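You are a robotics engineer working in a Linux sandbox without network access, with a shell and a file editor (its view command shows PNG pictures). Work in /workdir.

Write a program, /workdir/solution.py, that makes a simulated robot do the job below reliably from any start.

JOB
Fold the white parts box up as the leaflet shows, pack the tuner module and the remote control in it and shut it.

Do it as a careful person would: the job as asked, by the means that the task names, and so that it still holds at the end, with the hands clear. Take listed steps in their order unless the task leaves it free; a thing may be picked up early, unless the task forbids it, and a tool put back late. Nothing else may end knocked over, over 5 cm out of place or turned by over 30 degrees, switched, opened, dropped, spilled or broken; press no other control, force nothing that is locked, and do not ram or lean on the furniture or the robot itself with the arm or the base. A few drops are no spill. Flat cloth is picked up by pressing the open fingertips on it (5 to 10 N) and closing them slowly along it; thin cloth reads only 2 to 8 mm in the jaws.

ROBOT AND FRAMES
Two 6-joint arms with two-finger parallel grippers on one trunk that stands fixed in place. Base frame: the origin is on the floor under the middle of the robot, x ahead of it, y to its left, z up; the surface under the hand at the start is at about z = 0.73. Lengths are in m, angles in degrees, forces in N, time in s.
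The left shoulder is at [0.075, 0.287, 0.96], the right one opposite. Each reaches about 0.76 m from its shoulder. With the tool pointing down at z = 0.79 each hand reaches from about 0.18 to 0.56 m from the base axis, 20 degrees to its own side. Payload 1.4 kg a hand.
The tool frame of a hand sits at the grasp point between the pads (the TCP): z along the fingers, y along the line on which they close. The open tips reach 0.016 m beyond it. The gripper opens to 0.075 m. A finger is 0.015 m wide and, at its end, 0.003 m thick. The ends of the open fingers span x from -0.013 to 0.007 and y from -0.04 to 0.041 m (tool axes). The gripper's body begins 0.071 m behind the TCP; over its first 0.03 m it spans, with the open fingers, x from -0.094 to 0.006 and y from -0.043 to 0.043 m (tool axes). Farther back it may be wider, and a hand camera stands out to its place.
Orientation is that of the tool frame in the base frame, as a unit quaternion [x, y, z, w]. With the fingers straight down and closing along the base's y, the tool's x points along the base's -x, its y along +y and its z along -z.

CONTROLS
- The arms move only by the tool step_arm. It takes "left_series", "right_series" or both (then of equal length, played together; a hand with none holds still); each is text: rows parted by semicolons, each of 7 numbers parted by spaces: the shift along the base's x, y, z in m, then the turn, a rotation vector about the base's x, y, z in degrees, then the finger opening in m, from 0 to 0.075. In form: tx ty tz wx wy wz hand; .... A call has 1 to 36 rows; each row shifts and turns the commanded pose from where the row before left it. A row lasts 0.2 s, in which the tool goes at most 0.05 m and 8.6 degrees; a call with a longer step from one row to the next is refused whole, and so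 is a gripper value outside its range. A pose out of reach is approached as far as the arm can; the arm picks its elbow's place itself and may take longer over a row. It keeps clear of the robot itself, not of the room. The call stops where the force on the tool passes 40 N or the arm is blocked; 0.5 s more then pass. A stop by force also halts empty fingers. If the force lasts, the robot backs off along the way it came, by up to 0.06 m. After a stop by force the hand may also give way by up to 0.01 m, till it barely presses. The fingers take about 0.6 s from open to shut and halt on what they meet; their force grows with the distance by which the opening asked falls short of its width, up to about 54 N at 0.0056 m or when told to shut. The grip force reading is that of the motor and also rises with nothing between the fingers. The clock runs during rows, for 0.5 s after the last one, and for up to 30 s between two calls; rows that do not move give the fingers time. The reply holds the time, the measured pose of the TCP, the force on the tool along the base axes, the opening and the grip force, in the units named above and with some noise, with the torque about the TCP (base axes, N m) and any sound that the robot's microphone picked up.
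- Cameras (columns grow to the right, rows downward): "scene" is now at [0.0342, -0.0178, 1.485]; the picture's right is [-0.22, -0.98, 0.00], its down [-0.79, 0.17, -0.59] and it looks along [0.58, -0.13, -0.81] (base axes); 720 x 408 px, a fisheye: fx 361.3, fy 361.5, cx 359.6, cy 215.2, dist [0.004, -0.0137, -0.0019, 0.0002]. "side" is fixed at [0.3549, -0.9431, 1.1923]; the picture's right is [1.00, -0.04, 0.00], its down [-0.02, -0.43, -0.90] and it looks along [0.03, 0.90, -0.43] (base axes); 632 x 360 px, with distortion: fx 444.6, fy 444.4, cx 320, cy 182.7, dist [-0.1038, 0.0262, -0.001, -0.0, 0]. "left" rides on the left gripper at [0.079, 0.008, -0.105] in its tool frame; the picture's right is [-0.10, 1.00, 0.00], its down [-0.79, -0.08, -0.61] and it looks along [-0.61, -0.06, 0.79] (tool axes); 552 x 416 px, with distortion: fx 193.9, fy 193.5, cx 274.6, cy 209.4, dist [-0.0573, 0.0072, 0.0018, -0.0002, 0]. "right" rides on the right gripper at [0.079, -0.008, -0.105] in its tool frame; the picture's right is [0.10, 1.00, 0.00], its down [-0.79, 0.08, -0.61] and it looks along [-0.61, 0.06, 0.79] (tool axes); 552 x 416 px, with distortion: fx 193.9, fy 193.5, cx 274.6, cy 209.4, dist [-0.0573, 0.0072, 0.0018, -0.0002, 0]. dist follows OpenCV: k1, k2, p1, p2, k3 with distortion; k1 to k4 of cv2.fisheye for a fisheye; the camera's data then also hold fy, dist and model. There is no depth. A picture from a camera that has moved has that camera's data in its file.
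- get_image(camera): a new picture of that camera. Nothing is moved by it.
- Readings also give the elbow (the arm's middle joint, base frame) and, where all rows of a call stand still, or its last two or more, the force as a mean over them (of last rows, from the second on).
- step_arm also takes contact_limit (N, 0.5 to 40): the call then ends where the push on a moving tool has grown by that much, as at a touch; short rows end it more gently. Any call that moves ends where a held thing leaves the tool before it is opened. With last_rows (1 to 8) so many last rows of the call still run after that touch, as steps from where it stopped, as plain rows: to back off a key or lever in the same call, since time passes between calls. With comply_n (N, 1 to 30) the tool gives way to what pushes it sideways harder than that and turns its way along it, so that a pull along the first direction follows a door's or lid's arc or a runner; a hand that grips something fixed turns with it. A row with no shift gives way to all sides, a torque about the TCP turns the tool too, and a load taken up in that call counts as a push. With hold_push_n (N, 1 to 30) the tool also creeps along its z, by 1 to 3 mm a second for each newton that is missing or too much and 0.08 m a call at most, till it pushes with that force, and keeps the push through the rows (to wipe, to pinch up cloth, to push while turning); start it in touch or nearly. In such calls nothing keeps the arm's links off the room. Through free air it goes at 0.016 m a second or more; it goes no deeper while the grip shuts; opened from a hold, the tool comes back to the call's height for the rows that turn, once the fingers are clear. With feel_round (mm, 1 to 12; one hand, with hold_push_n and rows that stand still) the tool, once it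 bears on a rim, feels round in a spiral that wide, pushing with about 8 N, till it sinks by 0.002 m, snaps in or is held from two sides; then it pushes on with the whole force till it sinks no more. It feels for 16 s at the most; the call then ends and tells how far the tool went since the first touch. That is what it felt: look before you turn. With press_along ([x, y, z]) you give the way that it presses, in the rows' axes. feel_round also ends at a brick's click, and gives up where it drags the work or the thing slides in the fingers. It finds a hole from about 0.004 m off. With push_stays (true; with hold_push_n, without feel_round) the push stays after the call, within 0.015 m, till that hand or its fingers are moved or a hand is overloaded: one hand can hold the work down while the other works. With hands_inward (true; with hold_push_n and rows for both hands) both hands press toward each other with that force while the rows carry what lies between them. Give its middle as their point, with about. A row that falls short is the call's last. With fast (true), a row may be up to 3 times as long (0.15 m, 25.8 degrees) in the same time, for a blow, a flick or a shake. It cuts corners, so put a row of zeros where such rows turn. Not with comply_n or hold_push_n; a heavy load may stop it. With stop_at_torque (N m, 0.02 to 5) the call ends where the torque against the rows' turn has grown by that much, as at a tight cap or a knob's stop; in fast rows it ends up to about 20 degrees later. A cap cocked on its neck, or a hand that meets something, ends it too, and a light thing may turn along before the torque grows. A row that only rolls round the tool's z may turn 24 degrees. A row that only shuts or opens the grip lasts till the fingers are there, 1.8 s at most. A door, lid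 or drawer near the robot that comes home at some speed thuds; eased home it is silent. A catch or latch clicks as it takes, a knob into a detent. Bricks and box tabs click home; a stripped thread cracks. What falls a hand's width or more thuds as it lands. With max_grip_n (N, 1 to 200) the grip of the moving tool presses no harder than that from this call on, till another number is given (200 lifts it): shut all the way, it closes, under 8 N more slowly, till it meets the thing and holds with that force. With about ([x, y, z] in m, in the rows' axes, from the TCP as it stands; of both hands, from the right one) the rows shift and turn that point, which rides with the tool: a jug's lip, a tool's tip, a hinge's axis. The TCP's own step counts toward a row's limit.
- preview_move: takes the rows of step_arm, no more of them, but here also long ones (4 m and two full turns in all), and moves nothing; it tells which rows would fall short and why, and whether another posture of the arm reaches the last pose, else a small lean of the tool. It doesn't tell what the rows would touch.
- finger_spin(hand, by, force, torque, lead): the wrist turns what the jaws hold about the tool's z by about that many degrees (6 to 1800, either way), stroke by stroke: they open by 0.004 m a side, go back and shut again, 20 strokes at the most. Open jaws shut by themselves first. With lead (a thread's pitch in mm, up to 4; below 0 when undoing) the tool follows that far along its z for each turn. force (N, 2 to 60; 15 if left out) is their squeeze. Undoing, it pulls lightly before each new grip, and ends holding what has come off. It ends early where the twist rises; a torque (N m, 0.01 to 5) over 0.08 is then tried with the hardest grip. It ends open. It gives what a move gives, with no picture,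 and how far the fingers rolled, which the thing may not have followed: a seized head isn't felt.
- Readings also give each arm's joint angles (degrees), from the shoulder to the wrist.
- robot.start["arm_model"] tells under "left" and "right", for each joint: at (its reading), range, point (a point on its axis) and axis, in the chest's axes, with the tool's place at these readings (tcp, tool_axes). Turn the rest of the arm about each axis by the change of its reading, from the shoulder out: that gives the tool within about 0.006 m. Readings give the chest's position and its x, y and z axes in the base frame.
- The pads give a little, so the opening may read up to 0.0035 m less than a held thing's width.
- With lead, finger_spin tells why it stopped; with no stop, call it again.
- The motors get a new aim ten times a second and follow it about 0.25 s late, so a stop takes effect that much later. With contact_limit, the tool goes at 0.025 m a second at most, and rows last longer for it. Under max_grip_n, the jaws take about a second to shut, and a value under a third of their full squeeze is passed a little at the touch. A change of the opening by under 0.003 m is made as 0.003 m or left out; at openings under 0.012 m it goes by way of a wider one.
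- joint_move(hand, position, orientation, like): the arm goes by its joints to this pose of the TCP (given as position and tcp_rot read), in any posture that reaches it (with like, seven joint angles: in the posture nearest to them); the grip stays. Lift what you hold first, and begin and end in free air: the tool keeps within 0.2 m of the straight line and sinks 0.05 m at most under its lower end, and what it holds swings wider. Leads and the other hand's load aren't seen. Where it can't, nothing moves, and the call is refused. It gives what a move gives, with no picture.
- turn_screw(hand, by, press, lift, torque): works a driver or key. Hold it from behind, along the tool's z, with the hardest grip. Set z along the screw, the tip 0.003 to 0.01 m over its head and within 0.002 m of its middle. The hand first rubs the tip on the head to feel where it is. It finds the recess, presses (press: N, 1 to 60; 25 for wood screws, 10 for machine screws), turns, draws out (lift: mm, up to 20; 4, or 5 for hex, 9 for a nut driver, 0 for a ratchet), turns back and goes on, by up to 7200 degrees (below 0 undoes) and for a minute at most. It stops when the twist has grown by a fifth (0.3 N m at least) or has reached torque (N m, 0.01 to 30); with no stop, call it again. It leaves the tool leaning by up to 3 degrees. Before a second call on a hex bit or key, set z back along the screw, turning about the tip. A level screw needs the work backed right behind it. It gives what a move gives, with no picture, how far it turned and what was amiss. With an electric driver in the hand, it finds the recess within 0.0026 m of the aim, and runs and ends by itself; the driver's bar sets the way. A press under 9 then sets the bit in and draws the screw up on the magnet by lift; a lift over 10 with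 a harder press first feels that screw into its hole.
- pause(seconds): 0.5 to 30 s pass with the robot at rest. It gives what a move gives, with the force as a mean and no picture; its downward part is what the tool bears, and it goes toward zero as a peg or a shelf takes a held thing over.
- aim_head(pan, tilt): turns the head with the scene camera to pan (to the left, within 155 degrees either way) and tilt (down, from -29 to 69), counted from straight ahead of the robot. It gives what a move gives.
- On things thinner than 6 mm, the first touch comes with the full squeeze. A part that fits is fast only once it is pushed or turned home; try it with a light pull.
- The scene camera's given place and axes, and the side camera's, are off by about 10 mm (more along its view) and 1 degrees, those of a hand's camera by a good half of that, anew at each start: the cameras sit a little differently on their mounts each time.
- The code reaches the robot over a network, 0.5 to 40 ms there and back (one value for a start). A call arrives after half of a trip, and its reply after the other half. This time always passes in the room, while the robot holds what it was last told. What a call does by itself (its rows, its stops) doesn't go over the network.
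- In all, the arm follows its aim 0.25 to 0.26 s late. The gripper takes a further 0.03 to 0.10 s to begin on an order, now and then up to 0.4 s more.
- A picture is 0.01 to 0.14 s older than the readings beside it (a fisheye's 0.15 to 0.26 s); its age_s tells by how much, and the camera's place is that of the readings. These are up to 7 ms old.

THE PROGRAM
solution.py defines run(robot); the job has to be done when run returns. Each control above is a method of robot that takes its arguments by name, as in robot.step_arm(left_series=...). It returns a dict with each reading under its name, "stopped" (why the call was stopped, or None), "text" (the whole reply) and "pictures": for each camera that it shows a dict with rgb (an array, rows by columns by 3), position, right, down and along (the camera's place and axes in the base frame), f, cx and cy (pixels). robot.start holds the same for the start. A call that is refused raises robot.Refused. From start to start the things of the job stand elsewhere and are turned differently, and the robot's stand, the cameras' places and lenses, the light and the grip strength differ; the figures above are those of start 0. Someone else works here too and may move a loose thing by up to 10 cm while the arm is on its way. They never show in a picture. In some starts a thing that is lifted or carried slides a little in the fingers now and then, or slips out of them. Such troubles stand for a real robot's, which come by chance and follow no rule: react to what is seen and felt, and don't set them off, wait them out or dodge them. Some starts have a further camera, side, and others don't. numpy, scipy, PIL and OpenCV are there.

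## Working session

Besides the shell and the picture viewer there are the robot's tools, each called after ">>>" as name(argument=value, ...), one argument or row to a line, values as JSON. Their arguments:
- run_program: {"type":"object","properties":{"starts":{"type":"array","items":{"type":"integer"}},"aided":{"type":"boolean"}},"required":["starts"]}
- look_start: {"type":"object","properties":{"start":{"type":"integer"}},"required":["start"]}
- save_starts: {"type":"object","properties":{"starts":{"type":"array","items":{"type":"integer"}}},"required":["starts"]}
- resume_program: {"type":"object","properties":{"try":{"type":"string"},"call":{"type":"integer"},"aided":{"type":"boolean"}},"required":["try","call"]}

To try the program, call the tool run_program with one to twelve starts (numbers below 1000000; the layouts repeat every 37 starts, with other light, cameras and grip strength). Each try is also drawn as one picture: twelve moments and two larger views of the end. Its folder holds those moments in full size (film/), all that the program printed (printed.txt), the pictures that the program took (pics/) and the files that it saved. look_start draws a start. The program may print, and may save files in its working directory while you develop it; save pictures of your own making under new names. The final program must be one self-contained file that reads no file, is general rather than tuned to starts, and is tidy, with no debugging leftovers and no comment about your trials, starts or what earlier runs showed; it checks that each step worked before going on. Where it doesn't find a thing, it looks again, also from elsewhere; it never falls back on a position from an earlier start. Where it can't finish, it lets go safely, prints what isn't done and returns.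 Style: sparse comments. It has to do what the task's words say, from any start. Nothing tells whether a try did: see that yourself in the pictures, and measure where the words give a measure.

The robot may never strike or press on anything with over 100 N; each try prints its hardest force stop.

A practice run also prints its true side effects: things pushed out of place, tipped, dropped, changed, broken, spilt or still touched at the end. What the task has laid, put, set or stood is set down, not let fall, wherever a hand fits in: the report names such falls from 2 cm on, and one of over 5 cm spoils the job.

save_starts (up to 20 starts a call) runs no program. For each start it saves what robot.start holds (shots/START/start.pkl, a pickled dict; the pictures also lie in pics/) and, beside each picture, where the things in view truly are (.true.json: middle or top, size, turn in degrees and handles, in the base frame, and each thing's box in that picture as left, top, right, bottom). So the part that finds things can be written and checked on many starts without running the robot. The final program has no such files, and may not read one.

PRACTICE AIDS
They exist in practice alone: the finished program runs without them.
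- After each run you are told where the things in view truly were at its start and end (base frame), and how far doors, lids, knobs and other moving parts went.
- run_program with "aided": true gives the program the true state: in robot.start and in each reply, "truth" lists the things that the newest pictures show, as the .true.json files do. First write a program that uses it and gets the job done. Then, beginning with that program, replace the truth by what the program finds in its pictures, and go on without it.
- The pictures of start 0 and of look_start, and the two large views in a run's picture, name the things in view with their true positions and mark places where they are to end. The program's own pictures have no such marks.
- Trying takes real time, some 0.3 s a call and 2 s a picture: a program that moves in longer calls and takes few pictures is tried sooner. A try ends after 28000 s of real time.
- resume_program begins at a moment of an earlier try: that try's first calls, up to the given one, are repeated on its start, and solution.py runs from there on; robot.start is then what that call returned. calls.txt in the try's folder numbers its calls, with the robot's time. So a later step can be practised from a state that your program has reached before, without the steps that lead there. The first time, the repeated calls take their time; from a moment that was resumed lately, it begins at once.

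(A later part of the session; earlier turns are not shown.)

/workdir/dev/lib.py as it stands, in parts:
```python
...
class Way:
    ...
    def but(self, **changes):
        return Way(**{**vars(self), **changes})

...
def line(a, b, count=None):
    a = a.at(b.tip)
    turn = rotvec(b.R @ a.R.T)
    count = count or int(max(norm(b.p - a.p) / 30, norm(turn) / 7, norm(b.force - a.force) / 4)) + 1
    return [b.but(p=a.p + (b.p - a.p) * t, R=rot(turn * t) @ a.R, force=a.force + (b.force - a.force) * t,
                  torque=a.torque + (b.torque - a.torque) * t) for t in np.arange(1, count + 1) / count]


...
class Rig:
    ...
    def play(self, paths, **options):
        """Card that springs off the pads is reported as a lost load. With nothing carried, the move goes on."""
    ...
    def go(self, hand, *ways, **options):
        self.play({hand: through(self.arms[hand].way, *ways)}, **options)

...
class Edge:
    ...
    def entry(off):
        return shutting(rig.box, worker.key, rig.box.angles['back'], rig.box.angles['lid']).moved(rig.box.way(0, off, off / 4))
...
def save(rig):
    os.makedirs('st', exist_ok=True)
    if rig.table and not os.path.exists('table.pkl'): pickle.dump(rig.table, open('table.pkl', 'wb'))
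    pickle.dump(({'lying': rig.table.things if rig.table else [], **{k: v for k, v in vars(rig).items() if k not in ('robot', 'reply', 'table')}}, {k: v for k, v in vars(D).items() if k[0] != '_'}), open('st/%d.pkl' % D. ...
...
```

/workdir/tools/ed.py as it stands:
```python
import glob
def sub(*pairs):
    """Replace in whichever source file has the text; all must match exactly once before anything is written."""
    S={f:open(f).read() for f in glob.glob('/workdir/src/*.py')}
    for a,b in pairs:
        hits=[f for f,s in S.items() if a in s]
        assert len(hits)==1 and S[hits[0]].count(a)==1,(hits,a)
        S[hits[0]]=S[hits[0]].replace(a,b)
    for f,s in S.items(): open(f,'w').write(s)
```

>>> resume_program(
  try="089_start229",
  call=264,
)

```text
start 229: the program ran to its end; ended at 527 s after 3 calls; force stops 1, the hardest at 40 N; side effects: parts box is still touched; picture: runs/092_start229/film.png
truly, at the start (base frame, m): white parts box middle [0.389, 0.016, 0.731], turned 176.0 degrees; tuner module middle [0.52, 0.301, 0.738], turned 4.0 degrees; white parts box inside top [0.389, 0.014, 0.733], turned 176.0 degrees; remote control middle [0.381, -0.438, 0.738], turned 114.0 degrees; green magnet ring middle [0.288, -0.586, 0.745], turned -78.0 degrees; spacer ring middle [0.388, -0.585, 0.745], turned -90.0 degrees; white parts box right front ear middle [0.271, 0.122, 0.731], turned to -0.0 degrees (shut 90.0, open 0.0); white parts box front wall middle [0.396, 0.116, 0.731], turned to -0.0 degrees (shut 90.0, open 0.0); blue magnet ring middle [0.288, -0.652, 0.745], turned -78.0 degrees; white parts box wall top middle [0.398, 0.149, 0.731], turned to -0.0 degrees (shut 90.0, open 0.0); white parts box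 right side middle [0.263, 0.025, 0.731], turned to -0.0 degrees (shut 90.0, open 0.0); red magnet ring middle [0.383, -0.65, 0.745], turned -105.0 degrees; white parts box inner wall middle [0.401, 0.181, 0.731], turned to -0.0 degrees (shut 90.0, open 0.0); ring board middle [0.338, -0.685, 0.737], turned -90.0 degrees; spacer ring middle [0.293, -0.719, 0.745], turned -90.0 degrees; green magnet ring middle [0.383, -0.718, 0.745], turned -105.0 degrees
truly, at the end (base frame, m): white parts box middle [0.387, 0.017, 0.732], turned 176.0 degrees; tuner module middle [0.52, 0.301, 0.738], turned 4.0 degrees; white parts box inside top [0.386, 0.015, 0.733], turned 176.0 degrees; remote control middle [0.381, -0.438, 0.738], turned 114.0 degrees; white parts box inner wall middle [0.398, 0.181, 0.738], turned to 4.9 degrees (shut 90.0, open 0.0); white parts box back wall middle [0.38, -0.084, 0.732], turned to 0.0 degrees (shut 90.0, open 0.0); white parts box right back ear middle [0.313, -0.044, 0.762], turned to 96.0 degrees (shut 90.0, open 0.0); white parts box left back ear middle [0.45, -0.053, 0.761], turned to 95.8 degrees (shut 90.0, open 0.0); white parts box wall top middle [0.395, 0.149, 0.732], turned to 7.3 degrees (shut 90.0, open 0.0); white parts box right side middle [0.289, 0.023, 0.761], turned to 86.7 degrees (shut 90.0, open 0.0); white parts box front wall middle [0.393, 0.117, 0.732], turned to 0.0 degrees (shut 90.0, open 0.0); white parts box left side middle [0.484, 0.01, 0.761], turned to 88.1 degrees (shut 90.0, open 0.0); white parts box right front ear middle [0.322, 0.092, 0.762], turned to 84.4 degrees (shut 90.0, open 0.0); white parts box left front ear middle [0.459, 0.082, 0.761], turned to 85.8 degrees (shut 90.0, open 0.0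); white parts box lid middle [0.373, -0.179, 0.732], turned to -0.0 degrees (shut 90.0, open 0.0); white parts box right lid wing middle [0.26, -0.175, 0.732], turned to 0.0 degrees (shut 90.0, open 0.0)
truly, parts that move: white parts box right front ear turns from 90 (shut) to 0 (open) degrees: -0 at the start, -0 to 84.5 on the way, 84.4 at the end; white parts box front wall turns from 90 (shut) to 0 (open) degrees: -0 at the start, -0 to -0 on the way, 0 at the end; white parts box wall top turns from 90 (shut) to 0 (open) degrees: -0 at the start, -0 to 7.3 on the way, 7.3 at the end; white parts box right side turns from 90 (shut) to 0 (open) degrees: -0 at the start, -0 to 86.7 on the way, 86.7 at the end; white parts box inner wall turns from 90 (shut) to 0 (open) degrees: -0 at the start, -0 to 4.9 on the way, 4.9 at the end; white parts box back wall turns from 90 (shut) to 0 (open) degrees: 0.1 at the start, 0 to 0.1 on the way, 0 at the end; white parts box right back ear turns from 90 (shut) to 0 (open) degrees: 96 at the start, 96 to 96 on the way, 96 at the end; white parts box left back ear turns from 90 (shut) to 0 (open) degrees: 95.9 at the start, 95.8 to 95.9 on the way, 95.8 at the end
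one row stopped in row 1 (left hand): the force on the tool passed its limit at 40 N (the readings are from after the stop); the commanded pose is now the measured one L [0.4007, 0.2243, 0.7466] F [4.1, 0.1, -0.9]
```

```bash
cd /workdir && cp /tmp/solution_089.py solution.py && ls runs/092*/pics
```

```text
308_left.json
308_left.png
309_side.json
309_side.png
```

```bash
cd /workdir && python - <<'E'
from PIL import Image
a=Image.open('runs/092_start229/pics/308_left.png').convert('RGB'); b=Image.open('runs/092_start229/pics/309_side.png').convert('RGB')
m=Image.new('RGB',(1400,620))
m.paste(a.crop((150,130,400,350)).resize((700,616),Image.LANCZOS),(0,0)); m.paste(b.crop((270,90,430,230)).resize((700,612),Image.LANCZOS),(700,0)); m.save('view/m.png')
E
```

```text
(no output)
```

View /workdir/view/m.png

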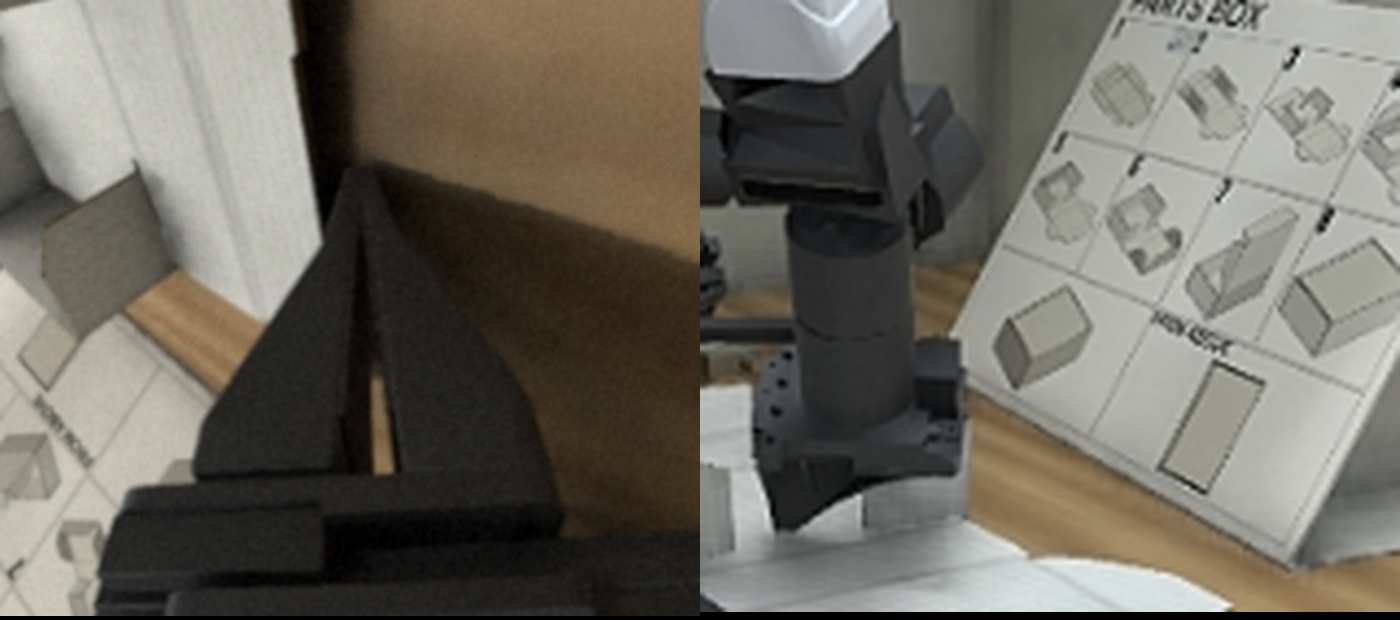

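```bash
cd /workdir && cat > solution.py <<'E'
def show(r, tag):
    print(tag, r['stopped'], 'L', r['left_position'], 'F', r['left_force'])
def run(robot):
    show(robot.step_arm(left_series='0.0054 -0.001 0.0076 0.6 -1.5 0 0;' + ';'.join(['-0.0002 -0.0032 0.00015 -0.07 0 0 0'] * 6)), 'slow')
    show(robot.step_arm(left_series=';'.join(['-0.0002 -0.002 0.002 0 0 0 0'] * 5)), 'lift')
E
```

```text
(no output)
```

>>> resume_program(
  try="089_start229",
  call=264,
)

```text
start 229: the program ran to its end; ended at 529 s after 2 calls; force stops 0; side effects: parts box is still touched; parts box inner is still touched; picture: runs/093_start229/film.png
truly, at the start (base frame, m): white parts box middle [0.389, 0.016, 0.731], turned 176.0 degrees; tuner module middle [0.52, 0.301, 0.738], turned 4.0 degrees; white parts box inside top [0.389, 0.014, 0.733], turned 176.0 degrees; remote control middle [0.381, -0.438, 0.738], turned 114.0 degrees; green magnet ring middle [0.288, -0.586, 0.745], turned -78.0 degrees; spacer ring middle [0.388, -0.585, 0.745], turned -90.0 degrees; white parts box right front ear middle [0.271, 0.122, 0.731], turned to -0.0 degrees (shut 90.0, open 0.0); white parts box front wall middle [0.396, 0.116, 0.731], turned to -0.0 degrees (shut 90.0, open 0.0); blue magnet ring middle [0.288, -0.652, 0.745], turned -78.0 degrees; white parts box wall top middle [0.398, 0.149, 0.731], turned to -0.0 degrees (shut 90.0, open 0.0); white parts box right side middle [0.263, 0.025, 0.731], turned to -0.0 degrees (shut 90.0, open 0.0); red magnet ring middle [0.383, -0.65, 0.745], turned -105.0 degrees; white parts box inner wall middle [0.401, 0.181, 0.731], turned to -0.0 degrees (shut 90.0, open 0.0); ring board middle [0.338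, -0.685, 0.737], turned -90.0 degrees; spacer ring middle [0.293, -0.719, 0.745], turned -90.0 degrees; green magnet ring middle [0.383, -0.718, 0.745], turned -105.0 degrees
truly, at the end (base frame, m): white parts box middle [0.387, 0.019, 0.731], turned 176.0 degrees; tuner module middle [0.52, 0.301, 0.738], turned 4.0 degrees; white parts box inside top [0.386, 0.017, 0.733], turned 176.0 degrees; remote control middle [0.381, -0.438, 0.738], turned 114.0 degrees; white parts box inner wall middle [0.398, 0.183, 0.741], turned to 6.7 degrees (shut 90.0, open 0.0); white parts box back wall middle [0.38, -0.081, 0.731], turned to 0.1 degrees (shut 90.0, open 0.0); white parts box wall top middle [0.396, 0.152, 0.732], turned to 9.8 degrees (shut 90.0, open 0.0); white parts box right back ear middle [0.313, -0.041, 0.762], turned to 96.0 degrees (shut 90.0, open 0.0); white parts box left back ear middle [0.45, -0.051, 0.761], turned to 95.9 degrees (shut 90.0, open 0.0); white parts box front wall middle [0.393, 0.12, 0.732], turned to 0.0 degrees (shut 90.0, open 0.0); white parts box right side middle [0.289, 0.026, 0.761], turned to 86.7 degrees (shut 90.0, open 0.0); white parts box left side middle [0.484, 0.013, 0.761], turned to 88.1 degrees (shut 90.0, open 0.0); white parts box lid middle [0.373, -0.177, 0.732], turned to -0.0 degrees (shut 90.0, open 0.0); white parts box right front ear middle [0.323, 0.095, 0.762], turned to 84.5 degrees (shut 90.0, open 0.0); white parts box left front ear middle [0.459, 0.085, 0.761], turned to 85.9 degrees (shut 90.0, open 0.0); white parts box right lid wing middle [0.259, -0.172, 0.732], turned to 0.0 degrees (shut 90.0, open 0.0)
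truly, parts that move: white parts box right front ear turns from 90 (shut) to 0 (open) degrees: -0 at the start, -0 to 84.5 on the way, 84.5 at the end; white parts box front wall turns from 90 (shut) to 0 (open) degrees: -0 at the start, -0 to -0 on the way, 0 at the end; white parts box wall top turns from 90 (shut) to 0 (open) degrees: -0 at the start, -0 to 9.8 on the way, 9.8 at the end; white parts box right side turns from 90 (shut) to 0 (open) degrees: -0 at the start, -0 to 86.7 on the way, 86.7 at the end; white parts box inner wall turns from 90 (shut) to 0 (open) degrees: -0 at the start, -0 to 6.7 on the way, 6.7 at the end; white parts box back wall turns from 90 (shut) to 0 (open) degrees: 0.1 at the start, 0.1 to 0.1 on the way, 0.1 at the end; white parts box right back ear turns from 90 (shut) to 0 (open) degrees: 96 at the start, 96 to 96 on the way, 96 at the end; white parts box left back ear turns from 90 (shut) to 0 (open) degrees: 95.9 at the start, 95.9 to 95.9 on the way, 95.9 at the end
slow None L [0.4002, 0.2211, 0.7442] F [4.2, 3.1, 0.3]
lift None L [0.3975, 0.2131, 0.75] F [5.2, 5.3, -2.2]
```

```bash
cd /workdir && cp /tmp/solution_089.py solution.py && for s in 247 257; do echo == $s; awk '$2>380 && $2<900 {printf "%s:%s(%.1f) ", $1, substr($4,1,4), $2-p} {p=$2}' runs/089_start$s/calls.txt | sed 's/[0-9]*:join([0-9.]*) //g' | fold -w 220; echo; done
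```

```text
== 247
191:step(9.3) 192:step(3.5) 194:get_(0.0) 195:step(1.2) 196:step(3.0) 197:step(1.9) 199:get_(0.1) 200:step(5.8) 202:get_(0.0) 203:step(2.6) 204:step(4.2) 206:get_(0.0) 207:step(4.9) 208:step(1.3) 209:step(3.5) 210:step(2
.2) 211:paus(8.5) 212:step(3.3) 214:get_(0.0) 215:step(3.3) 216:step(1.5) 217:step(3.0) 218:step(2.3) 219:step(2.3) 221:get_(0.0) 222:step(1.2) 224:get_(0.0) 225:step(0.8) 226:step(2.2) 227:step(1.3) 228:step(7.8) 229:st
ep(7.7) 230:step(1.6) 231:step(1.5) 233:get_(0.1) 234:step(1.3) 236:get_(0.0) 237:step(0.7) 238:step(2.2) 239:step(1.3) 240:step(7.8) 241:step(7.7) 242:step(1.5) 243:step(1.6) 245:get_(0.0) 246:step(1.4) 248:get_(0.1) 24
9:step(0.8) 250:step(2.1) 251:step(1.3) 252:step(7.8) 253:step(7.7) 254:step(1.4) 255:step(1.5) 257:get_(0.0) 258:step(1.4) 260:get_(0.0) 261:step(0.8) 262:step(2.1) 263:step(1.4) 264:step(7.7) 265:step(5.5) 266:step(1.6
) 268:get_(0.0) 269:step(1.4) 271:get_(0.1) 272:step(0.8) 273:step(2.1) 274:step(1.3) 275:step(7.8) 276:step(4.9) 277:step(1.5) 279:get_(0.0) 280:step(1.3) 282:get_(0.1) 283:step(0.8) 284:step(2.1) 285:step(1.5) 286:step
(7.8) 287:step(4.3) 288:step(1.6) 290:get_(0.0) 292:step(2.0) 294:step(1.9) 295:step(1.8) 296:aim_(1.0) 297:paus(1.1) 298:get_(0.0) 299:step(4.1) 300:step(2.4) 302:get_(0.0) 303:step(1.4) 305:get_(0.0) 306:step(0.8) 307:
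step(2.1) 308:step(1.4) 309:step(7.8) 310:step(4.9) 311:step(1.5) 313:get_(0.0) 314:step(1.4) 316:get_(0.0) 317:step(0.8) 318:step(2.2) 319:step(1.3) 320:step(7.8) 321:step(4.1) 322:step(1.5) 324:get_(0.0) 325:step(1.4) 
327:get_(0.0) 328:step(0.8) 329:step(2.1) 330:step(1.3) 331:step(7.8) 332:step(3.0) 333:step(1.6) 335:get_(0.0) 337:step(1.9) 339:step(1.5) 340:step(1.8) 341:aim_(1.0) 342:paus(1.0) 343:get_(0.0) 344:step(3.7) 345:step(3
.0) 347:get_(0.0) 348:step(1.5) 350:get_(0.0) 351:step(0.9) 352:step(2.2) 353:step(1.3) 354:step(7.8) 355:step(2.7) 356:step(1.5) 358:get_(0.1) 359:step(1.3) 361:get_(0.0) 362:step(0.8) 363:step(2.2) 364:step(1.3) 365:st
ep(7.8) 366:step(2.9) 367:step(1.5) 369:get_(0.0) 370:step(1.3) 372:get_(0.0) 373:step(0.7) 374:step(2.2) 375:step(1.8) 376:step(7.8) 377:step(1.5) 378:step(1.5) 380:get_(0.0) 381:step(3.7) 382:step(3.6) 384:get_(0.0) 38
5:step(2.6) 386:step(2.4) 388:get_(0.1) 389:step(1.2) 390:step(0.7) 391:step(8.3) 392:step(3.3) 393:step(1.4) 394:step(2.4) 395:step(2.6) 396:step(2.2) 397:step(1.7) 398:step(1.8) 399:step(0.9) 400:step(1.9) 401:step(2.2
) 402:step(2.3) 403:step(14.2) 405:get_(0.1) 406:step(1.2) 408:get_(0.0) 409:step(0.8) 410:step(2.1) 411:step(4.8) 412:step(1.5) 414:get_(0.1) 415:step(1.3) 417:get_(0.0) 418:step(0.8) 419:step(2.2) 420:step(4.7) 421:ste
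p(1.7) 423:get_(0.0) 424:step(1.4) 426:get_(0.0) 427:step(0.8) 428:step(2.2) 429:step(5.9) 430:step(1.7) 432:get_(0.0) 433:step(7.1) 434:step(4.0) 436:get_(0.0) 437:step(2.6) 438:step(4.2) 440:get_(0.0) 441:step(4.6) 442
:paus(7.5) 443:step(3.6) 445:get_(0.0) 446:step(4.6) 447:step(2.3) 449:get_(0.0) 450:step(3.9) 451:step(3.0) 453:get_(0.1) 454:step(1.1) 456:get_(0.0) 457:step(0.8) 458:step(2.1) 459:step(4.8) 460:step(1.5) 462:get_(0.0)
 463:step(1.8) 
== 257
198:step(2.4) 199:step(2.8) 200:step(6.8) 202:get_(0.1) 203:step(2.6) 204:step(4.2) 206:get_(0.0) 207:step(4.8) 208:step(1.4) 209:step(3.5) 210:step(2.1) 211:paus(8.6) 212:step(3.3) 214:get_(0.1) 215:step(4.7) 216:step(2
.3) 217:step(7.5) 218:step(3.2) 220:get_(0.0) 221:step(2.6) 222:step(4.4) 224:get_(0.0) 225:step(5.0) 226:step(1.4) 227:step(3.5) 228:step(2.2) 229:paus(8.5) 230:step(3.3) 232:get_(0.0) 233:step(3.3) 234:step(1.7) 235:st
ep(3.5) 236:step(2.4) 237:step(1.4) 239:get_(0.0) 240:step(1.2) 242:get_(0.0) 243:step(0.8) 244:step(2.2) 245:step(1.3) 246:step(7.8) 247:step(7.7) 248:step(1.5) 249:step(1.5) 251:get_(0.0) 252:step(1.6) 254:get_(0.1) 25
5:step(0.7) 256:step(2.2) 257:step(1.3) 258:step(7.8) 259:step(7.9) 260:step(1.5) 261:step(1.6) 263:get_(0.0) 264:step(1.4) 266:get_(0.1) 267:step(0.8) 268:step(2.2) 269:step(1.3) 270:step(7.8) 271:step(7.8) 272:step(1.5
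) 273:step(1.5) 275:get_(0.0) 276:step(1.7) 278:get_(0.0) 279:step(0.8) 280:step(2.2) 281:step(1.4) 282:step(7.8) 283:step(7.7) 284:step(1.5) 285:step(1.5) 287:get_(0.0) 288:step(1.7) 290:get_(0.1) 291:step(0.8) 292:step
(2.1) 293:step(1.3) 294:step(7.8) 295:step(7.7) 296:step(0.9) 297:step(1.6) 299:get_(0.0) 300:step(1.8) 302:get_(0.1) 303:step(0.7) 304:step(2.2) 305:step(1.3) 306:step(7.8) 307:step(4.3) 308:step(1.5) 310:get_(0.0) 311:
step(1.3) 313:get_(0.0) 314:step(0.8) 315:step(2.1) 316:step(1.3) 317:step(7.8) 318:step(4.3) 319:step(1.6) 321:get_(0.0) 322:step(1.9) 324:get_(0.0) 325:step(0.8) 326:step(2.2) 327:step(1.5) 328:step(7.8) 329:step(4.0) 
330:step(1.5) 332:get_(0.0) 334:step(2.0) 336:step(2.0) 337:step(1.8) 338:aim_(1.0) 339:paus(1.0) 340:get_(0.1) 341:step(4.3) 342:step(3.0) 344:get_(0.1) 345:step(1.4) 347:get_(0.0) 348:step(0.8) 349:step(2.2) 350:step(1
.4) 351:step(7.8) 352:step(2.7) 353:step(1.5) 355:get_(0.0) 356:step(1.3) 358:get_(0.1) 359:step(0.8) 360:step(2.1) 361:step(1.3) 362:step(7.8) 363:step(3.4) 364:step(1.6) 366:get_(0.0) 367:step(1.4) 369:get_(0.0) 370:st
ep(0.8) 371:step(2.1) 372:step(1.4) 373:step(7.7) 374:step(3.2) 375:step(1.5) 377:get_(0.1) 379:step(2.0) 381:step(2.2) 382:step(1.7) 383:aim_(1.0) 384:paus(1.1) 385:get_(0.0) 386:step(3.9) 387:step(2.6) 389:get_(0.0) 39
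0:step(1.5) 392:get_(0.1) 393:step(0.8) 394:step(2.1) 395:step(1.3) 396:step(7.8) 397:step(3.5) 398:step(1.5) 400:get_(0.0) 401:step(1.5) 403:get_(0.0) 404:step(0.8) 405:step(2.2) 406:step(1.3) 407:step(7.8) 408:step(3.7
) 409:step(1.6) 411:get_(0.0) 412:step(1.8) 414:get_(0.0) 415:step(0.8) 416:step(2.1) 417:step(1.4) 418:step(7.7) 419:step(2.0) 420:step(1.5) 422:get_(0.0) 423:step(3.6) 424:step(2.8) 426:get_(0.0) 427:step(2.6) 428:step
(2.4) 430:get_(0.0) 431:step(1.2) 432:step(0.7) 433:step(7.8) 434:step(3.5) 435:step(1.3) 436:step(2.4) 437:step(2.5) 438:step(2.4) 439:step(1.9) 440:step(1.0) 441:step(1.9) 442:step(2.8) 443:step(2.3) 444:step(9.8) 446:
get_(0.0) 447:step(1.3) 448:step(3.0) 449:step(1.9) 451:get_(0.0) 
```

```bash
cd /workdir && PYTHONPATH=tools python - <<'E'
from ed import sub
sub(("    rig.go(hand, entry[-1])\n", "    rig.play({hand: line(*entry[-2:], 7)})\n"),
    ("but(force=-Z * 1.5)", "but(force=-Z * 2)"))
E
grep -l "flap did not" runs/0[78]*/log.txt runs/0[78]*/printed.txt 2>/dev/null | xargs -n1 dirname | sort -u; for s in 218 219 212; do echo "#### $s"; awk '/== shut the lid/{p=1} p' runs/083_start$s/log.txt | cut -c1-190 | head -34; done
```

```text
runs/075_start119
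runs/076_start136
runs/079_start184
runs/083_start218
runs/083_start219
runs/089_start247
runs/089_start255
runs/089_start257
#### 218
463 == shut the lid (left, 0, -1, 0) (right, 0, -1, 25) 0.79 at 396 33 4 |
   466 VISION right True 0.67 0.0 -16.1 -2.3 {}
   470 VISION left True 0.64 0.0 -16.3 -2.3 {}
472 over 55 | l tip 0 29 91 err 0 -1 3 F -0 -1 -5 g 0.0 HOLD -1.8 | lid 53 back 91
473 ready | r tip 0 -95 121 err 0 -0 -1 F -0 -0 0 g 0.0 HOLD 3.0 |
474 58 55 1 | r tip -1 -91 110 err -1 -3 -3 F 0 3 -2 g 0.0 HOLD 5.2 | flap 48 lid 57
474  | l tip -0 27 88 err -0 -3 0 F -0 -3 -6 g 0.0 HOLD 1.3 |
475 58 85 1 | r tip -1 -76 88 err -1 -4 -4 F 0 4 -2 g 0.0 HOLD 4.3 | flap 79
475  | l tip -0 27 88 err -0 -3 1 F -0 -3 -5 g 0.0 HOLD 0.5 |
476 57 110 1 | r tip -1 -62 82 err -1 -10 -2 F 2 9 -6 g 0.0 HOLD 1.6 | flap 95
476  | l tip 0 28 90 err 0 -2 1 F 0 -2 -1 g 0.0 HOLD 5.7 |
477 58 110 1 | r tip -1 -62 82 err -1 -9 -0 F 3 9 -6 g 0.0 HOLD 4.2 |
477  | l tip 0 28 89 err 0 -2 2 F -0 -3 -5 g 0.0 HOLD 6.5 |
478 64 4 350 60 | l tip 0 27 88 err 0 -0 5 F 0 -5 -10 g 0.0 HOLD 6.1 |
478  | r tip -1 -62 82 err -1 -9 -0 F 2 9 -6 g 0.0 |
479 70 4 500 60 | l tip -0 27 87 err -0 2 9 F -0 -6 -17 g 0.0 HOLD 5.3 |
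479  | r tip -1 -62 82 err -1 -9 -0 F 2 9 -6 g 0.0 |
480 76 4 650 60 | l tip 0 27 87 err 0 4 14 F -0 -8 -22 g 0.0 HOLD 6.5 |
480  | r tip -1 -62 82 err -1 -9 -0 F 2 9 -6 g 0.0 |
481 tucked 68 | l tip -0 24 81 err -0 1 11 F -0 -4 -13 g 0.0 | flap 66 lid 66
Trying again to shut the lid: the flap did not go into the box.
   485 ROUTE left gaps -1 183 117 at [0 0 2] of 11
   490 VISION scene True 0.82 0.9 -14.5 -2.3 {}
490 == shut the lid (left, 0, -1, -12) (right, 0, -1, 25) 0.84 at 396 33 4 | flap 44 lid 45 RBear 94 back 50 LBear 94
   493 VISION right True 0.66 -0.5 -15.8 -2.4 {}
   497 VISION left True 0.70 0.6 -14.8 -2.0 {}
499 over 59 | l tip -1 26 89 err -1 -4 1 F -0 -0 -4 g 0.0 HOLD 1.7 | lid 66 back 85
500 ready | r tip -0 -94 119 err -0 0 -2 F -0 -0 0 g 0.0 HOLD 2.3 |
501 58 56 1 | r tip -3 -86 108 err -3 1 -3 F 1 2 -2 g 0.0 HOLD 2.4 | flap 52 lid 67 RBear 92 LBear 92
501  | l tip -0 26 87 err -0 -4 -1 F 1 -1 -1 g 0.0 HOLD 1.2 |
502 58 85 1 | r tip -3 -71 89 err -3 1 -3 F 2 4 -3 g 0.0 HOLD -0.4 | flap 82
502  | l tip -0 26 87 err -0 -4 -0 F 1 -1 -1 g 0.0 HOLD 1.2 |
503 57 110 1 | r tip -3 -53 82 err -3 -0 -3 F 1 5 -3 g 0.0 HOLD 1.1 | flap 106 RBear 91 LBear 91
503  | l tip -0 26 87 err -0 -4 -1 F 1 -2 -0 g 0.0 HOLD 1.6 |
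#### 219
490 == shut the lid (left, 0, -1, 0) (right, 0, -1, 25) 1.00 at 399 -17 361 |
   493 VISION right True 0.68 0.6 -14.3 -1.3 {}
   497 VISION left True 0.63 -0.6 -14.0 -1.1 {}
499 over 55 | l tip -0 31 90 err -0 1 2 F -0 -2 -5 g 0.0 HOLD 0.0 | back 90 lid 53
500 ready | r tip -1 -96 121 err -1 -1 -2 F -1 -0 1 g 0.0 HOLD 4.2 |
501 58 54 1 | r tip -1 -91 110 err -1 -3 -3 F 1 3 -3 g 0.0 HOLD 5.6 | lid 56 flap 48
501  | l tip -1 29 88 err -1 -1 0 F -0 -3 -5 g 0.0 HOLD 2.5 |
502 58 85 1 | r tip -2 -78 88 err -2 -5 -3 F 1 5 -3 g 0.0 HOLD 4.5 | flap 77
502  | l tip -1 29 88 err -1 -1 0 F -0 -3 -4 g 0.0 HOLD 1.7 |
503 57 110 1 | r tip -2 -62 82 err -2 -9 -2 F 2 8 -5 g 0.0 HOLD 3.1 | lid 54 flap 96
503  | l tip -1 30 89 err -1 -0 1 F 0 -3 -2 g 0.0 HOLD 6.9 |
504 58 110 1 | r tip -2 -62 82 err -2 -9 0 F 2 9 -6 g 0.0 HOLD 4.4 |
504  | l tip -1 30 89 err -1 0 1 F -0 -4 -5 g 0.0 HOLD 7.8 |
505 64 4 350 60 | l tip -1 28 87 err -1 1 4 F -0 -5 -9 g 0.0 HOLD 6.1 | lid 57
505  | r tip -2 -62 82 err -2 -9 0 F 2 8 -6 g 0.0 HOLD 8.0 |
506 70 4 500 60 | l tip -1 29 86 err -1 4 8 F -0 -7 -16 g 0.0 HOLD 5.6 |
506  | r tip -2 -62 82 err -2 -9 -0 F 2 8 -6 g 0.0 |
507 76 4 650 61 | l tip -1 29 85 err -1 6 12 F -0 -7 -20 g 0.0 HOLD 6.4 |
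507  | r tip -2 -62 82 err -2 -9 -0 F 2 8 -6 g 0.0 |
508 tucked 66 | l tip -1 26 82 err -1 4 12 F 0 -4 -12 g 0.0 | lid 64 RBear 94 flap 70
Trying again to shut the lid: the flap did not go into the box.
   512 ROUTE left gaps -0 96 122 at [ 0 12  3] of 13
   517 VISION scene True 0.75 1.0 -14.4 -1.8 {}
517 == shut the lid (left, 0, -1, 25) (right, 0, -1, 0) 1.00 at 398 -20 360 | LBear 95 back 50 lid 43 flap 45 | box moved -1 -3 -1 tilt 0
   520 VISION right True 0.70 1.1 -14.7 -1.8 {}
   524 VISION left False 0.49 1.1 -14.7 -1.8 {}
   525 VISION scene True 0.75 0.9 -14.7 -1.8 {}
   525 VISION left True 0.49 0.9 -14.8 -1.8 {}
527 over 58 | l tip -1 26 89 err -1 -4 2 F 1 -1 -4 g 0.0 HOLD -1.5 | back 88 lid 62
528 ready | r tip -1 -96 120 err -1 -1 -1 F -0 -0 -0 g 0.0 HOLD 2.7 | inner 99
529 58 57 1 | r tip 1 -85 109 err 1 2 -2 F -0 2 -3 g 0.0 HOLD 3.1 | back 86 lid 68 flap 51
529  | l tip -1 26 86 err -1 -4 -1 F 0 -1 -3 g 0.0 HOLD 1.5 |
530 58 85 1 | r tip 1 -68 91 err 1 4 -1 F 0 1 2 g 0.0 HOLD -0.8 | LBear 93 flap 84
530  | l tip -1 26 87 err -1 -4 -0 F -1 -0 2 g 0.0 HOLD -1.2 |
#### 212
507 == shut the lid (left, 0, -1, 0) (right, 0, -1, 0) 1.00 at 394 -27 3 |
   514 VISION left False 0.46 -3.7 4.2 0.5 {}
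   515 VISION scene True 0.76 -3.8 4.1 0.5 {}
517 over 57 | l tip -0 31 88 err -0 1 0 F -0 -1 -4 g 0.0 HOLD -1.6 | lid 58 back 91
518 ready | r tip -1 -95 119 err -1 -0 -2 F -0 -0 1 g 0.0 HOLD 3.4 |
519 58 57 1 | r tip -1 -86 109 err -1 0 -2 F -0 2 -3 g 0.0 HOLD 3.3 | lid 60 flap 52
519  | l tip -0 30 86 err -0 -0 -1 F -0 -3 -4 g 0.0 HOLD 2.1 |
520 58 85 1 | r tip -2 -73 91 err -2 -1 -1 F 0 3 -1 g 0.0 HOLD 1.2 | flap 79
520  | l tip -0 29 87 err -0 -1 -0 F -0 -3 -2 g 0.0 HOLD 2.4 |
521 57 110 1 | r tip -2 -51 81 err -2 1 -4 F -0 4 -1 g 0.0 HOLD 2.2 | flap 108
521  | l tip 0 29 88 err 0 -1 -0 F 0 -2 -0 g 0.0 HOLD 0.5 |
522 58 110 1 | r tip -2 -51 79 err -2 1 -3 F 0 2 0 g 0.0 HOLD 1.7 |
522  | l tip -0 29 87 err -0 -1 -0 F -0 -3 -4 g 0.0 HOLD 1.6 |
523 64 4 350 60 | l tip -1 28 86 err -1 1 3 F -0 -5 -9 g 0.0 HOLD 1.3 |
523  | r tip -2 -51 79 err -2 1 -3 F 0 2 0 g 0.0 HOLD 7.6 |
524 70 4 500 73 | l tip -1 24 75 err -1 -1 -3 F -0 -4 -10 g 0.0 HOLD -0.3 | lid 72 flap 110
524  | r tip -1 -53 78 err -1 0 -4 F 0 3 0 g 0.0 |
525 76 4 650 86 | l tip -1 25 64 err -1 1 -9 F -0 -4 -11 g 0.0 HOLD 0.6 | LBear 90 lid 88 back 88 flap 98 RBear 90
525  | r tip -1 -56 75 err -1 -3 -7 F -0 3 2 g 0.0 |
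526 tucked 84 | l tip -1 21 67 err -1 -2 -3 F -0 -2 -4 g 0.0 | flap 91 | box moved -1 -5 -1 tilt 0
529 shut 91 | r tip -1 -38 59 err -1 1 1 F 0 -0 -3 g 0.0 HOLD 4.2 | lid 93 flap 87
532 both off | r tip 0 -63 130 err 0 -0 -1 F 0 -1 4 g 0.0 |
   537 VISION right False 0.47 2.0 5.4 -0.3 {'lid': '88/94'}
   538 VISION scene True 0.68 1.9 5.0 0.0 {}
The box is folded, packed and shut.
538 END {front: 89.6, top: 80.9, inner: 98.3, LFear: 89.6, Lwing: 97.8, LBear: 89.8, Lside: 89.6, RFear: 89.6, lid: 94.1, back: 88.0, Rside: 89.6, flap: 85.7, Rwing: 101.8, RBear: 90.0} real
```

```bash
cd /workdir && grep -n "HOLD" -B14 -A6 src/z_debug.py; cat src/e_plan.py | sed -n 1,140p
```

```text
9-def short(n): return ''.join(w[0].upper() for w in n.split()[:-1]) + n.split()[-1]
10-def fmt(v, d=0): return ' '.join('%.*f' % (d, x) for x in v)
11-def take_truth(reply):
12-    for t in reply.get('truth') or []:
13-        n = t['name'][16:]; n = TRUE.get(n, n)
14-        if t['name'] == 'white parts box': D.pose = vec(t['centre'][0] * 1000, t['centre'][1] * 1000, t['yaw']); D.tilt = t['tilt']; D.z = t['centre'][2] * 1000 - 731
15-        elif t['name'].startswith('white parts box') and 'now' in t: D.angles[n] = t['now']
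16-        else: D.things[t['name']] = t
17-def note(rig, hand, *words):
18-    out = [D.calls, *words]
19-    if hand:
20-        a = rig.arms[hand]; b = rig.box; w = a.here(); J = jacobian(hand, a.q, a.way.tip)[:3]; W = 1 / (FRICTION * STIFFNESS + 30)
21-        F = np.linalg.lstsq(np.r_[J.T * W[:, None], np.eye(3) / 20], np.r_[STIFFNESS * (inverse(hand, *a.command) - a.q) * W, ZERO], rcond=None)[0]
22-        out += ['|', hand[0], 'tip', fmt((w.p - b.origin) @ b.axes), 'err', fmt((w.p - a.way.p) @ b.axes), 'F', fmt(F @ b.axes), 'g %.1f' % a.width]
23:        if rig.arms[other(hand)].way.force.any() and rig.reply[other(hand) + '_force'][2] < 9: out += ['HOLD', rig.reply[other(hand) + '_force'][2]]
24-    ch = {n: v for n, v in D.angles.items() if abs(v - D.shown.get(n, 0)) > 1.5}; D.shown.update(ch)
25-    out += ['|', *('%s %.0f' % (short(n), v) for n, v in ch.items())]
26-    if D.pose is not None:
27-        d = D.pose - D.shown.get('pose', D.pose); d[2] = wrap(d[2])
28-        if abs(d).max() > 2 or D.tilt > 1.5: out += ['| box moved', fmt(d), 'tilt %.0f' % D.tilt]
29-        if abs(d).max() > 2 or 'pose' not in D.shown: D.shown['pose'] = D.pose


# ---------------------------------------------------------------- choosing postures

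class Option:
    """One way to do a step: the room that the arm takes for it, and its least margin (1 is ample)."""

    def __init__(self, rig, hand, key, ways, card, cost=0.0, passing=(), spare=0.0):
        self.hand, self.key = hand, tuple(key)
        self.cost = cost + 1.5 * ((hand, self.key) in rig.failed)
        self.margin, rooms = 1.2, []
        arm, upper = rig.arms[hand], np.s_[len(HAND):len(HAND) + 5]
        for way in ways:
            q = arm.joints(way)
            aim = q + arm.strain(q, way)
            self.limit((np.minimum(q, aim) - LOW) / 10, (HIGH - np.maximum(q, aim)) / 10, (min(q[2], aim[2]) - 30) / 20)
            if self.margin < 0:
                self.margin -= 1
                break
            balls = arm_balls(hand, q + arm.error, way.opening)
            gripper = balls[:len(HAND)]
            self.limit(chest_gap(np.delete(balls, upper, 0)) / 20,
                       (rig.table.room(balls[:, :3]) - balls[:, 3]) / 15,
                       (gripper[:, 2] - gripper[:, 3] - TABLE - 3)[HAND[:, 2] < -30] / 10)
            if len(card):
                self.limit((cdist(balls[:, :3], card).min(1) - balls[:, 3] - spare) / 12)
            if way.force[2] < -8:
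                self.limit((way.p[0] - rig.table.edge - 8) / 15)
            rooms.append(balls)
            if way.force.any():
                # The robot keeps its commanded pose clear of itself, and takes a far one for being blocked.
                aimed = arm_balls(hand, aim, way.opening)
                aimed[BARE:len(HAND), 3] -= 10
                rooms.append(np.delete(aimed, upper, 0))
                (p, R), (far, turned) = forward(hand, q), forward(hand, aim)
                stretch = max(norm(far - p) / 130, norm(rotvec(turned @ R.T)) / 23.5)
                self.limit(chest_gap(np.delete(aimed, np.s_[BARE:upper.stop], 0)) / 20,
                           ((1.7 if way in passing else 1) - stretch) / 0.2)
        self.room = np.concatenate(rooms) if self.margin > -1 else None

    def limit(self, *margins):
        self.margin = min(self.margin, *map(np.min, margins))

    @property
    def worth(self):
        return 3 * min(self.margin, 1) - self.cost


def best(options):
    """The margin of the best option, and the option."""
    option = max(options, key=lambda option: option.worth - 9 * (option.margin < 0))
    return option.margin, option


def best_pair(workers, holders):
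    """The worth and margin of the best two options that keep the arms apart, and the two."""
    workers, holders = (sorted((o for o in options if o.margin > -1), key=lambda o: -o.worth)
                        for options in (workers, holders))
    found = (-np.inf, -9, None, None)
    for a in workers:
        for b in holders:
            if min(a.worth - b.cost, b.worth - a.cost) > found[0]:
                margin = min(a.margin, b.margin, gap(a.room, b.room) / 25, 1)
                found = max(found, (3 * margin - a.cost - b.cost - 9 * (margin < 0), margin, a, b), key=lambda f: f[0])
    return found


def holding(box, key, push=0.0):
    """Shut fingers that press on a spot of the box."""
    spot, toward, tilt, camera = key
    return Way(box.point(*spot), attitude(toward + camera, toward, tilt), TIP, 0.0, -Z * push)


def holders(rig, box, hand, spots, card, push=18):
    side = 1 if hand == 'left' else -1
    keys = itertools.product(spots, side * vec(50, 90, 130), (10, 25, 40), (0, -45, 45, -90, 90))
    return [Option(rig, hand, key, [holding(box, key, push)], card, key[2] / 100 + spots.index(key[0]) * 0.03) for key in keys]


def with_holder(rig, box, workers, spots, card):
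    """The best of these options together with a hold by the other hand."""
    found = [(-np.inf, -9, None, None)]
    for hand in HANDS:
        own = [option for option in workers if option.hand == hand and option.margin > 0]
        if own:
            found.append(best_pair(own, holders(rig, box, other(hand), spots, card)))
    return max(found, key=lambda f: f[0])[1:]


def hold(rig, option, push=18):
    hand, key = option.hand, option.key
    rig.approach(hand, holding(rig.box, key).moved(Z * 75))
    way = holding(rig.box, key)
    rig.go(hand, way.moved(Z * 6), way.moved(Z * 2), way, way.but(force=-Z * push))


def release(rig, hand):
    way = rig.arms[hand].way.but(force=ZERO, torque=ZERO)
    up = -way.R[:, 2]
    rig.go(hand, way, way.moved(Z * 8), way.moved(Z * 8 + up * 70))
```

```bash
cd /workdir && for f in runs/07[56]*/log.txt runs/083*/log.txt; do awk -v f=$f '/== shut the lid/{k=$0; sub(/.*shut the lid /,"",k); sub(/\|.*/,"",k)} /^[0-9]+ over /{o=$3} /^[0-9]+ 57 110 1/{e=$0; sub(/.* err /,"",e); sub(/ g .*/,"",e)} /^[0-9]+ tucked/{print substr(f,6,12), k, "over", o, "err", e, "tucked", $3}' $f; done; ls runs/083_start218 runs/083_start218/st | tr '\n' ' ' | cut -c1-900
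```

```text
075_start114 (right, 0, 1, 12) (left, 0, 1, 0) 0.96 at 384 13 179  over 59 err 1 -1 -4 F 0 5 -1 tucked 86
075_start116 (right, 0, 1, 0) (left, 0, 1, 0) 1.00 at 394 18 176  over 59 err 2 -0 -2 F 0 5 -2 tucked 85
075_start119 (right, 0, 1, 0) (left, 0, 1, 12) 1.00 at 403 -25 179  over 55 err 3 -11 -2 F -1 8 -5 tucked 66
075_start119 (right, 0, 1, -12) (left, 0, 1, 0) 0.97 at 399 -25 180  over 60 err 1 3 -2 F 0 3 -0 tucked 86
075_start120 (right, 0, 1, 0) (left, 0, 1, 12) 1.00 at 398 5 179  over 59 err 2 2 -2 F 0 4 -2 tucked 82
076_start127 (right, 0, 1, 0) (left, 0, 1, 0) 0.94 at 399 -8 178  over 59 err -0 1 -1 F 1 4 -1 tucked 85
076_start128 (right, 0, 1, 0) (left, 0, 1, 0) 1.00 at 399 -3 179  over 58 err 3 0 -3 F 0 4 -1 tucked 85
076_start131 (right, 0, 1, 0) (left, 0, 1, 0) 1.00 at 438 37 177  over 54 err 1 1 -2 F 0 4 -2 tucked 80
076_start132 (right, 0, 1, 0) (left, 0, 1, 0) 1.00 at 385 -4 178  over 56 err 3 1 -2 F 0 4 -0 tucked 84
076_start133 (right, 0, 1, 0) (left, 0, 1, 0) 1.00 at 394 24 177  over 58 err 1 3 -2 F 0 4 -1 tucked 84
076_start135 (right, 0, 1, 0) (left, 0, 1, 0) 1.00 at 398 -1 179  over 59 err 0 1 -2 F 1 4 -1 tucked 82
076_start136 (left, 0, -1, 0) (right, 0, -1, 25) 0.67 at 396 3 1  over 55 err -2 -12 -3 F 2 9 -6 tucked 68
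076_start136 (left, 0, -1, -12) (right, 0, -1, 25) 0.78 at 394 1 0  over 55 err -2 -1 -3 F 0 5 -3 tucked 82
076_start139 (left, 0, -1, 0) (right, 0, -1, 12) 1.00 at 397 13 362  over 55 err -4 0 -2 F 0 4 -2 tucked 84
076_start140 (right, 0, 1, 12) (left, 0, 1, 0) 0.94 at 402 -1 180  over 58 err 1 1 -3 F 0 4 -2 tucked 87
076_start141 (right, 0, 1, 0) (left, 0, 1, 0) 1.00 at 400 -3 179  over 59 err 1 1 -2 F 0 4 0 tucked 83
076_start143 (right, 0, 1, 0) (left, 0, 1, 0) 1.00 at 397 25 179  over 55 err 3 -0 -4 F 0 4 -0 tucked 83
083_start185 (right, 0, 1, 0) (left, 0, 1, 0) 1.00 at 397 -9 178  over 59 err 2 1 -2 F 0 4 -0 tucked 83
083_start198 (right, 0, 1, 25) (left, 0, 1, 0) 0.96 at 439 -5 174  over 57 err 0 1 -4 F 0 4 -0 tucked 80
083_start199 (left, 0, -1, 0) (right, 0, -1, 0) 1.00 at 398 -13 360  over 58 err -2 -1 -3 F -0 5 -1 tucked 82
083_start200 (right, 0, 1, 0) (left, 0, 1, 0) 1.00 at 393 -9 180  over 59 err 2 1 -3 F 0 4 -1 tucked 84
083_start203 (right, 0, 1, 0) (left, 0, 1, 0) 1.00 at 438 61 177  over 55 err 1 -2 -4 F 0 5 -1 tucked 88
083_start208 (left, 0, -1, 12) (right, 0, -1, 0) 1.00 at 397 -21 362  over 59 err -1 2 -1 F -0 4 -1 tucked 85
083_start211 (right, 0, 1, 25) (left, 0, 1, 0) 1.00 at 396 -11 179  over 59 err 1 -0 -2 F 0 4 -1 tucked 84
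083_start212 (left, 0, -1, 0) (right, 0, -1, 0) 1.00 at 394 -27 3  over 57 err -2 1 -4 F -0 4 -1 tucked 84
083_start216 (left, 0, -1, 0) (right, 0, -1, 0) 1.00 at 398 25 361  over 57 err -3 -0 -3 F -0 4 -1 tucked 84
083_start218 (left, 0, -1, 0) (right, 0, -1, 25) 0.79 at 396 33 4  over 55 err -1 -10 -2 F 2 9 -6 tucked 68
083_start218 (left, 0, -1, -12) (right, 0, -1, 25) 0.84 at 396 33 4  over 59 err -3 -0 -3 F 1 5 -3 tucked 82
083_start219 (left, 0, -1, 0) (right, 0, -1, 25) 1.00 at 399 -17 361  over 55 err -2 -9 -2 F 2 8 -5 tucked 66
083_start219 (left, 0, -1, 25) (right, 0, -1, 0) 1.00 at 398 -20 360  over 58 err 0 3 -0 F -0 4 -1 tucked 85
runs/083_start218: calls.txt film film.png log.txt p_004_scene.pkl p_006_left.pkl p_007_right.pkl p_010_left.pkl p_013_left.pkl p_019_left.pkl p_022_left.pkl p_028_left.pkl p_031_left.pkl p_037_left.pkl p_040_left.pkl p_046_left.pkl p_050_right.pkl p_054_left.pkl p_070_left.pkl p_071_scene.pkl p_075_right.pkl p_079_left.pkl p_080_scene.pkl p_085_left.pkl p_088_left.pkl p_091_left.pkl p_097_left.pkl p_100_left.pkl p_106_left.pkl p_109_left.pkl p_115_left.pkl p_118_left.pkl p_124_left.pkl p_127_left.pkl p_131_right.pkl p_149_right.pkl p_153_left.pkl p_156_left.pkl p_160_right.pkl p_168_right.pkl p_174_right.pkl p_178_left.pkl p_186_left.pkl p_194_left.pkl p_198_right.pkl p_206_right.pkl p_212_right.pkl p_216_left.pkl p_224_left.pkl p_232_left.pkl p_235_left.pkl p_242_left.pkl p_245_left.pkl p_252_left.pkl p_255_left.pkl p_259_right.pkl p_276_left.pkl p_279_left.pkl p_285_left.pkl p_288_lef
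```

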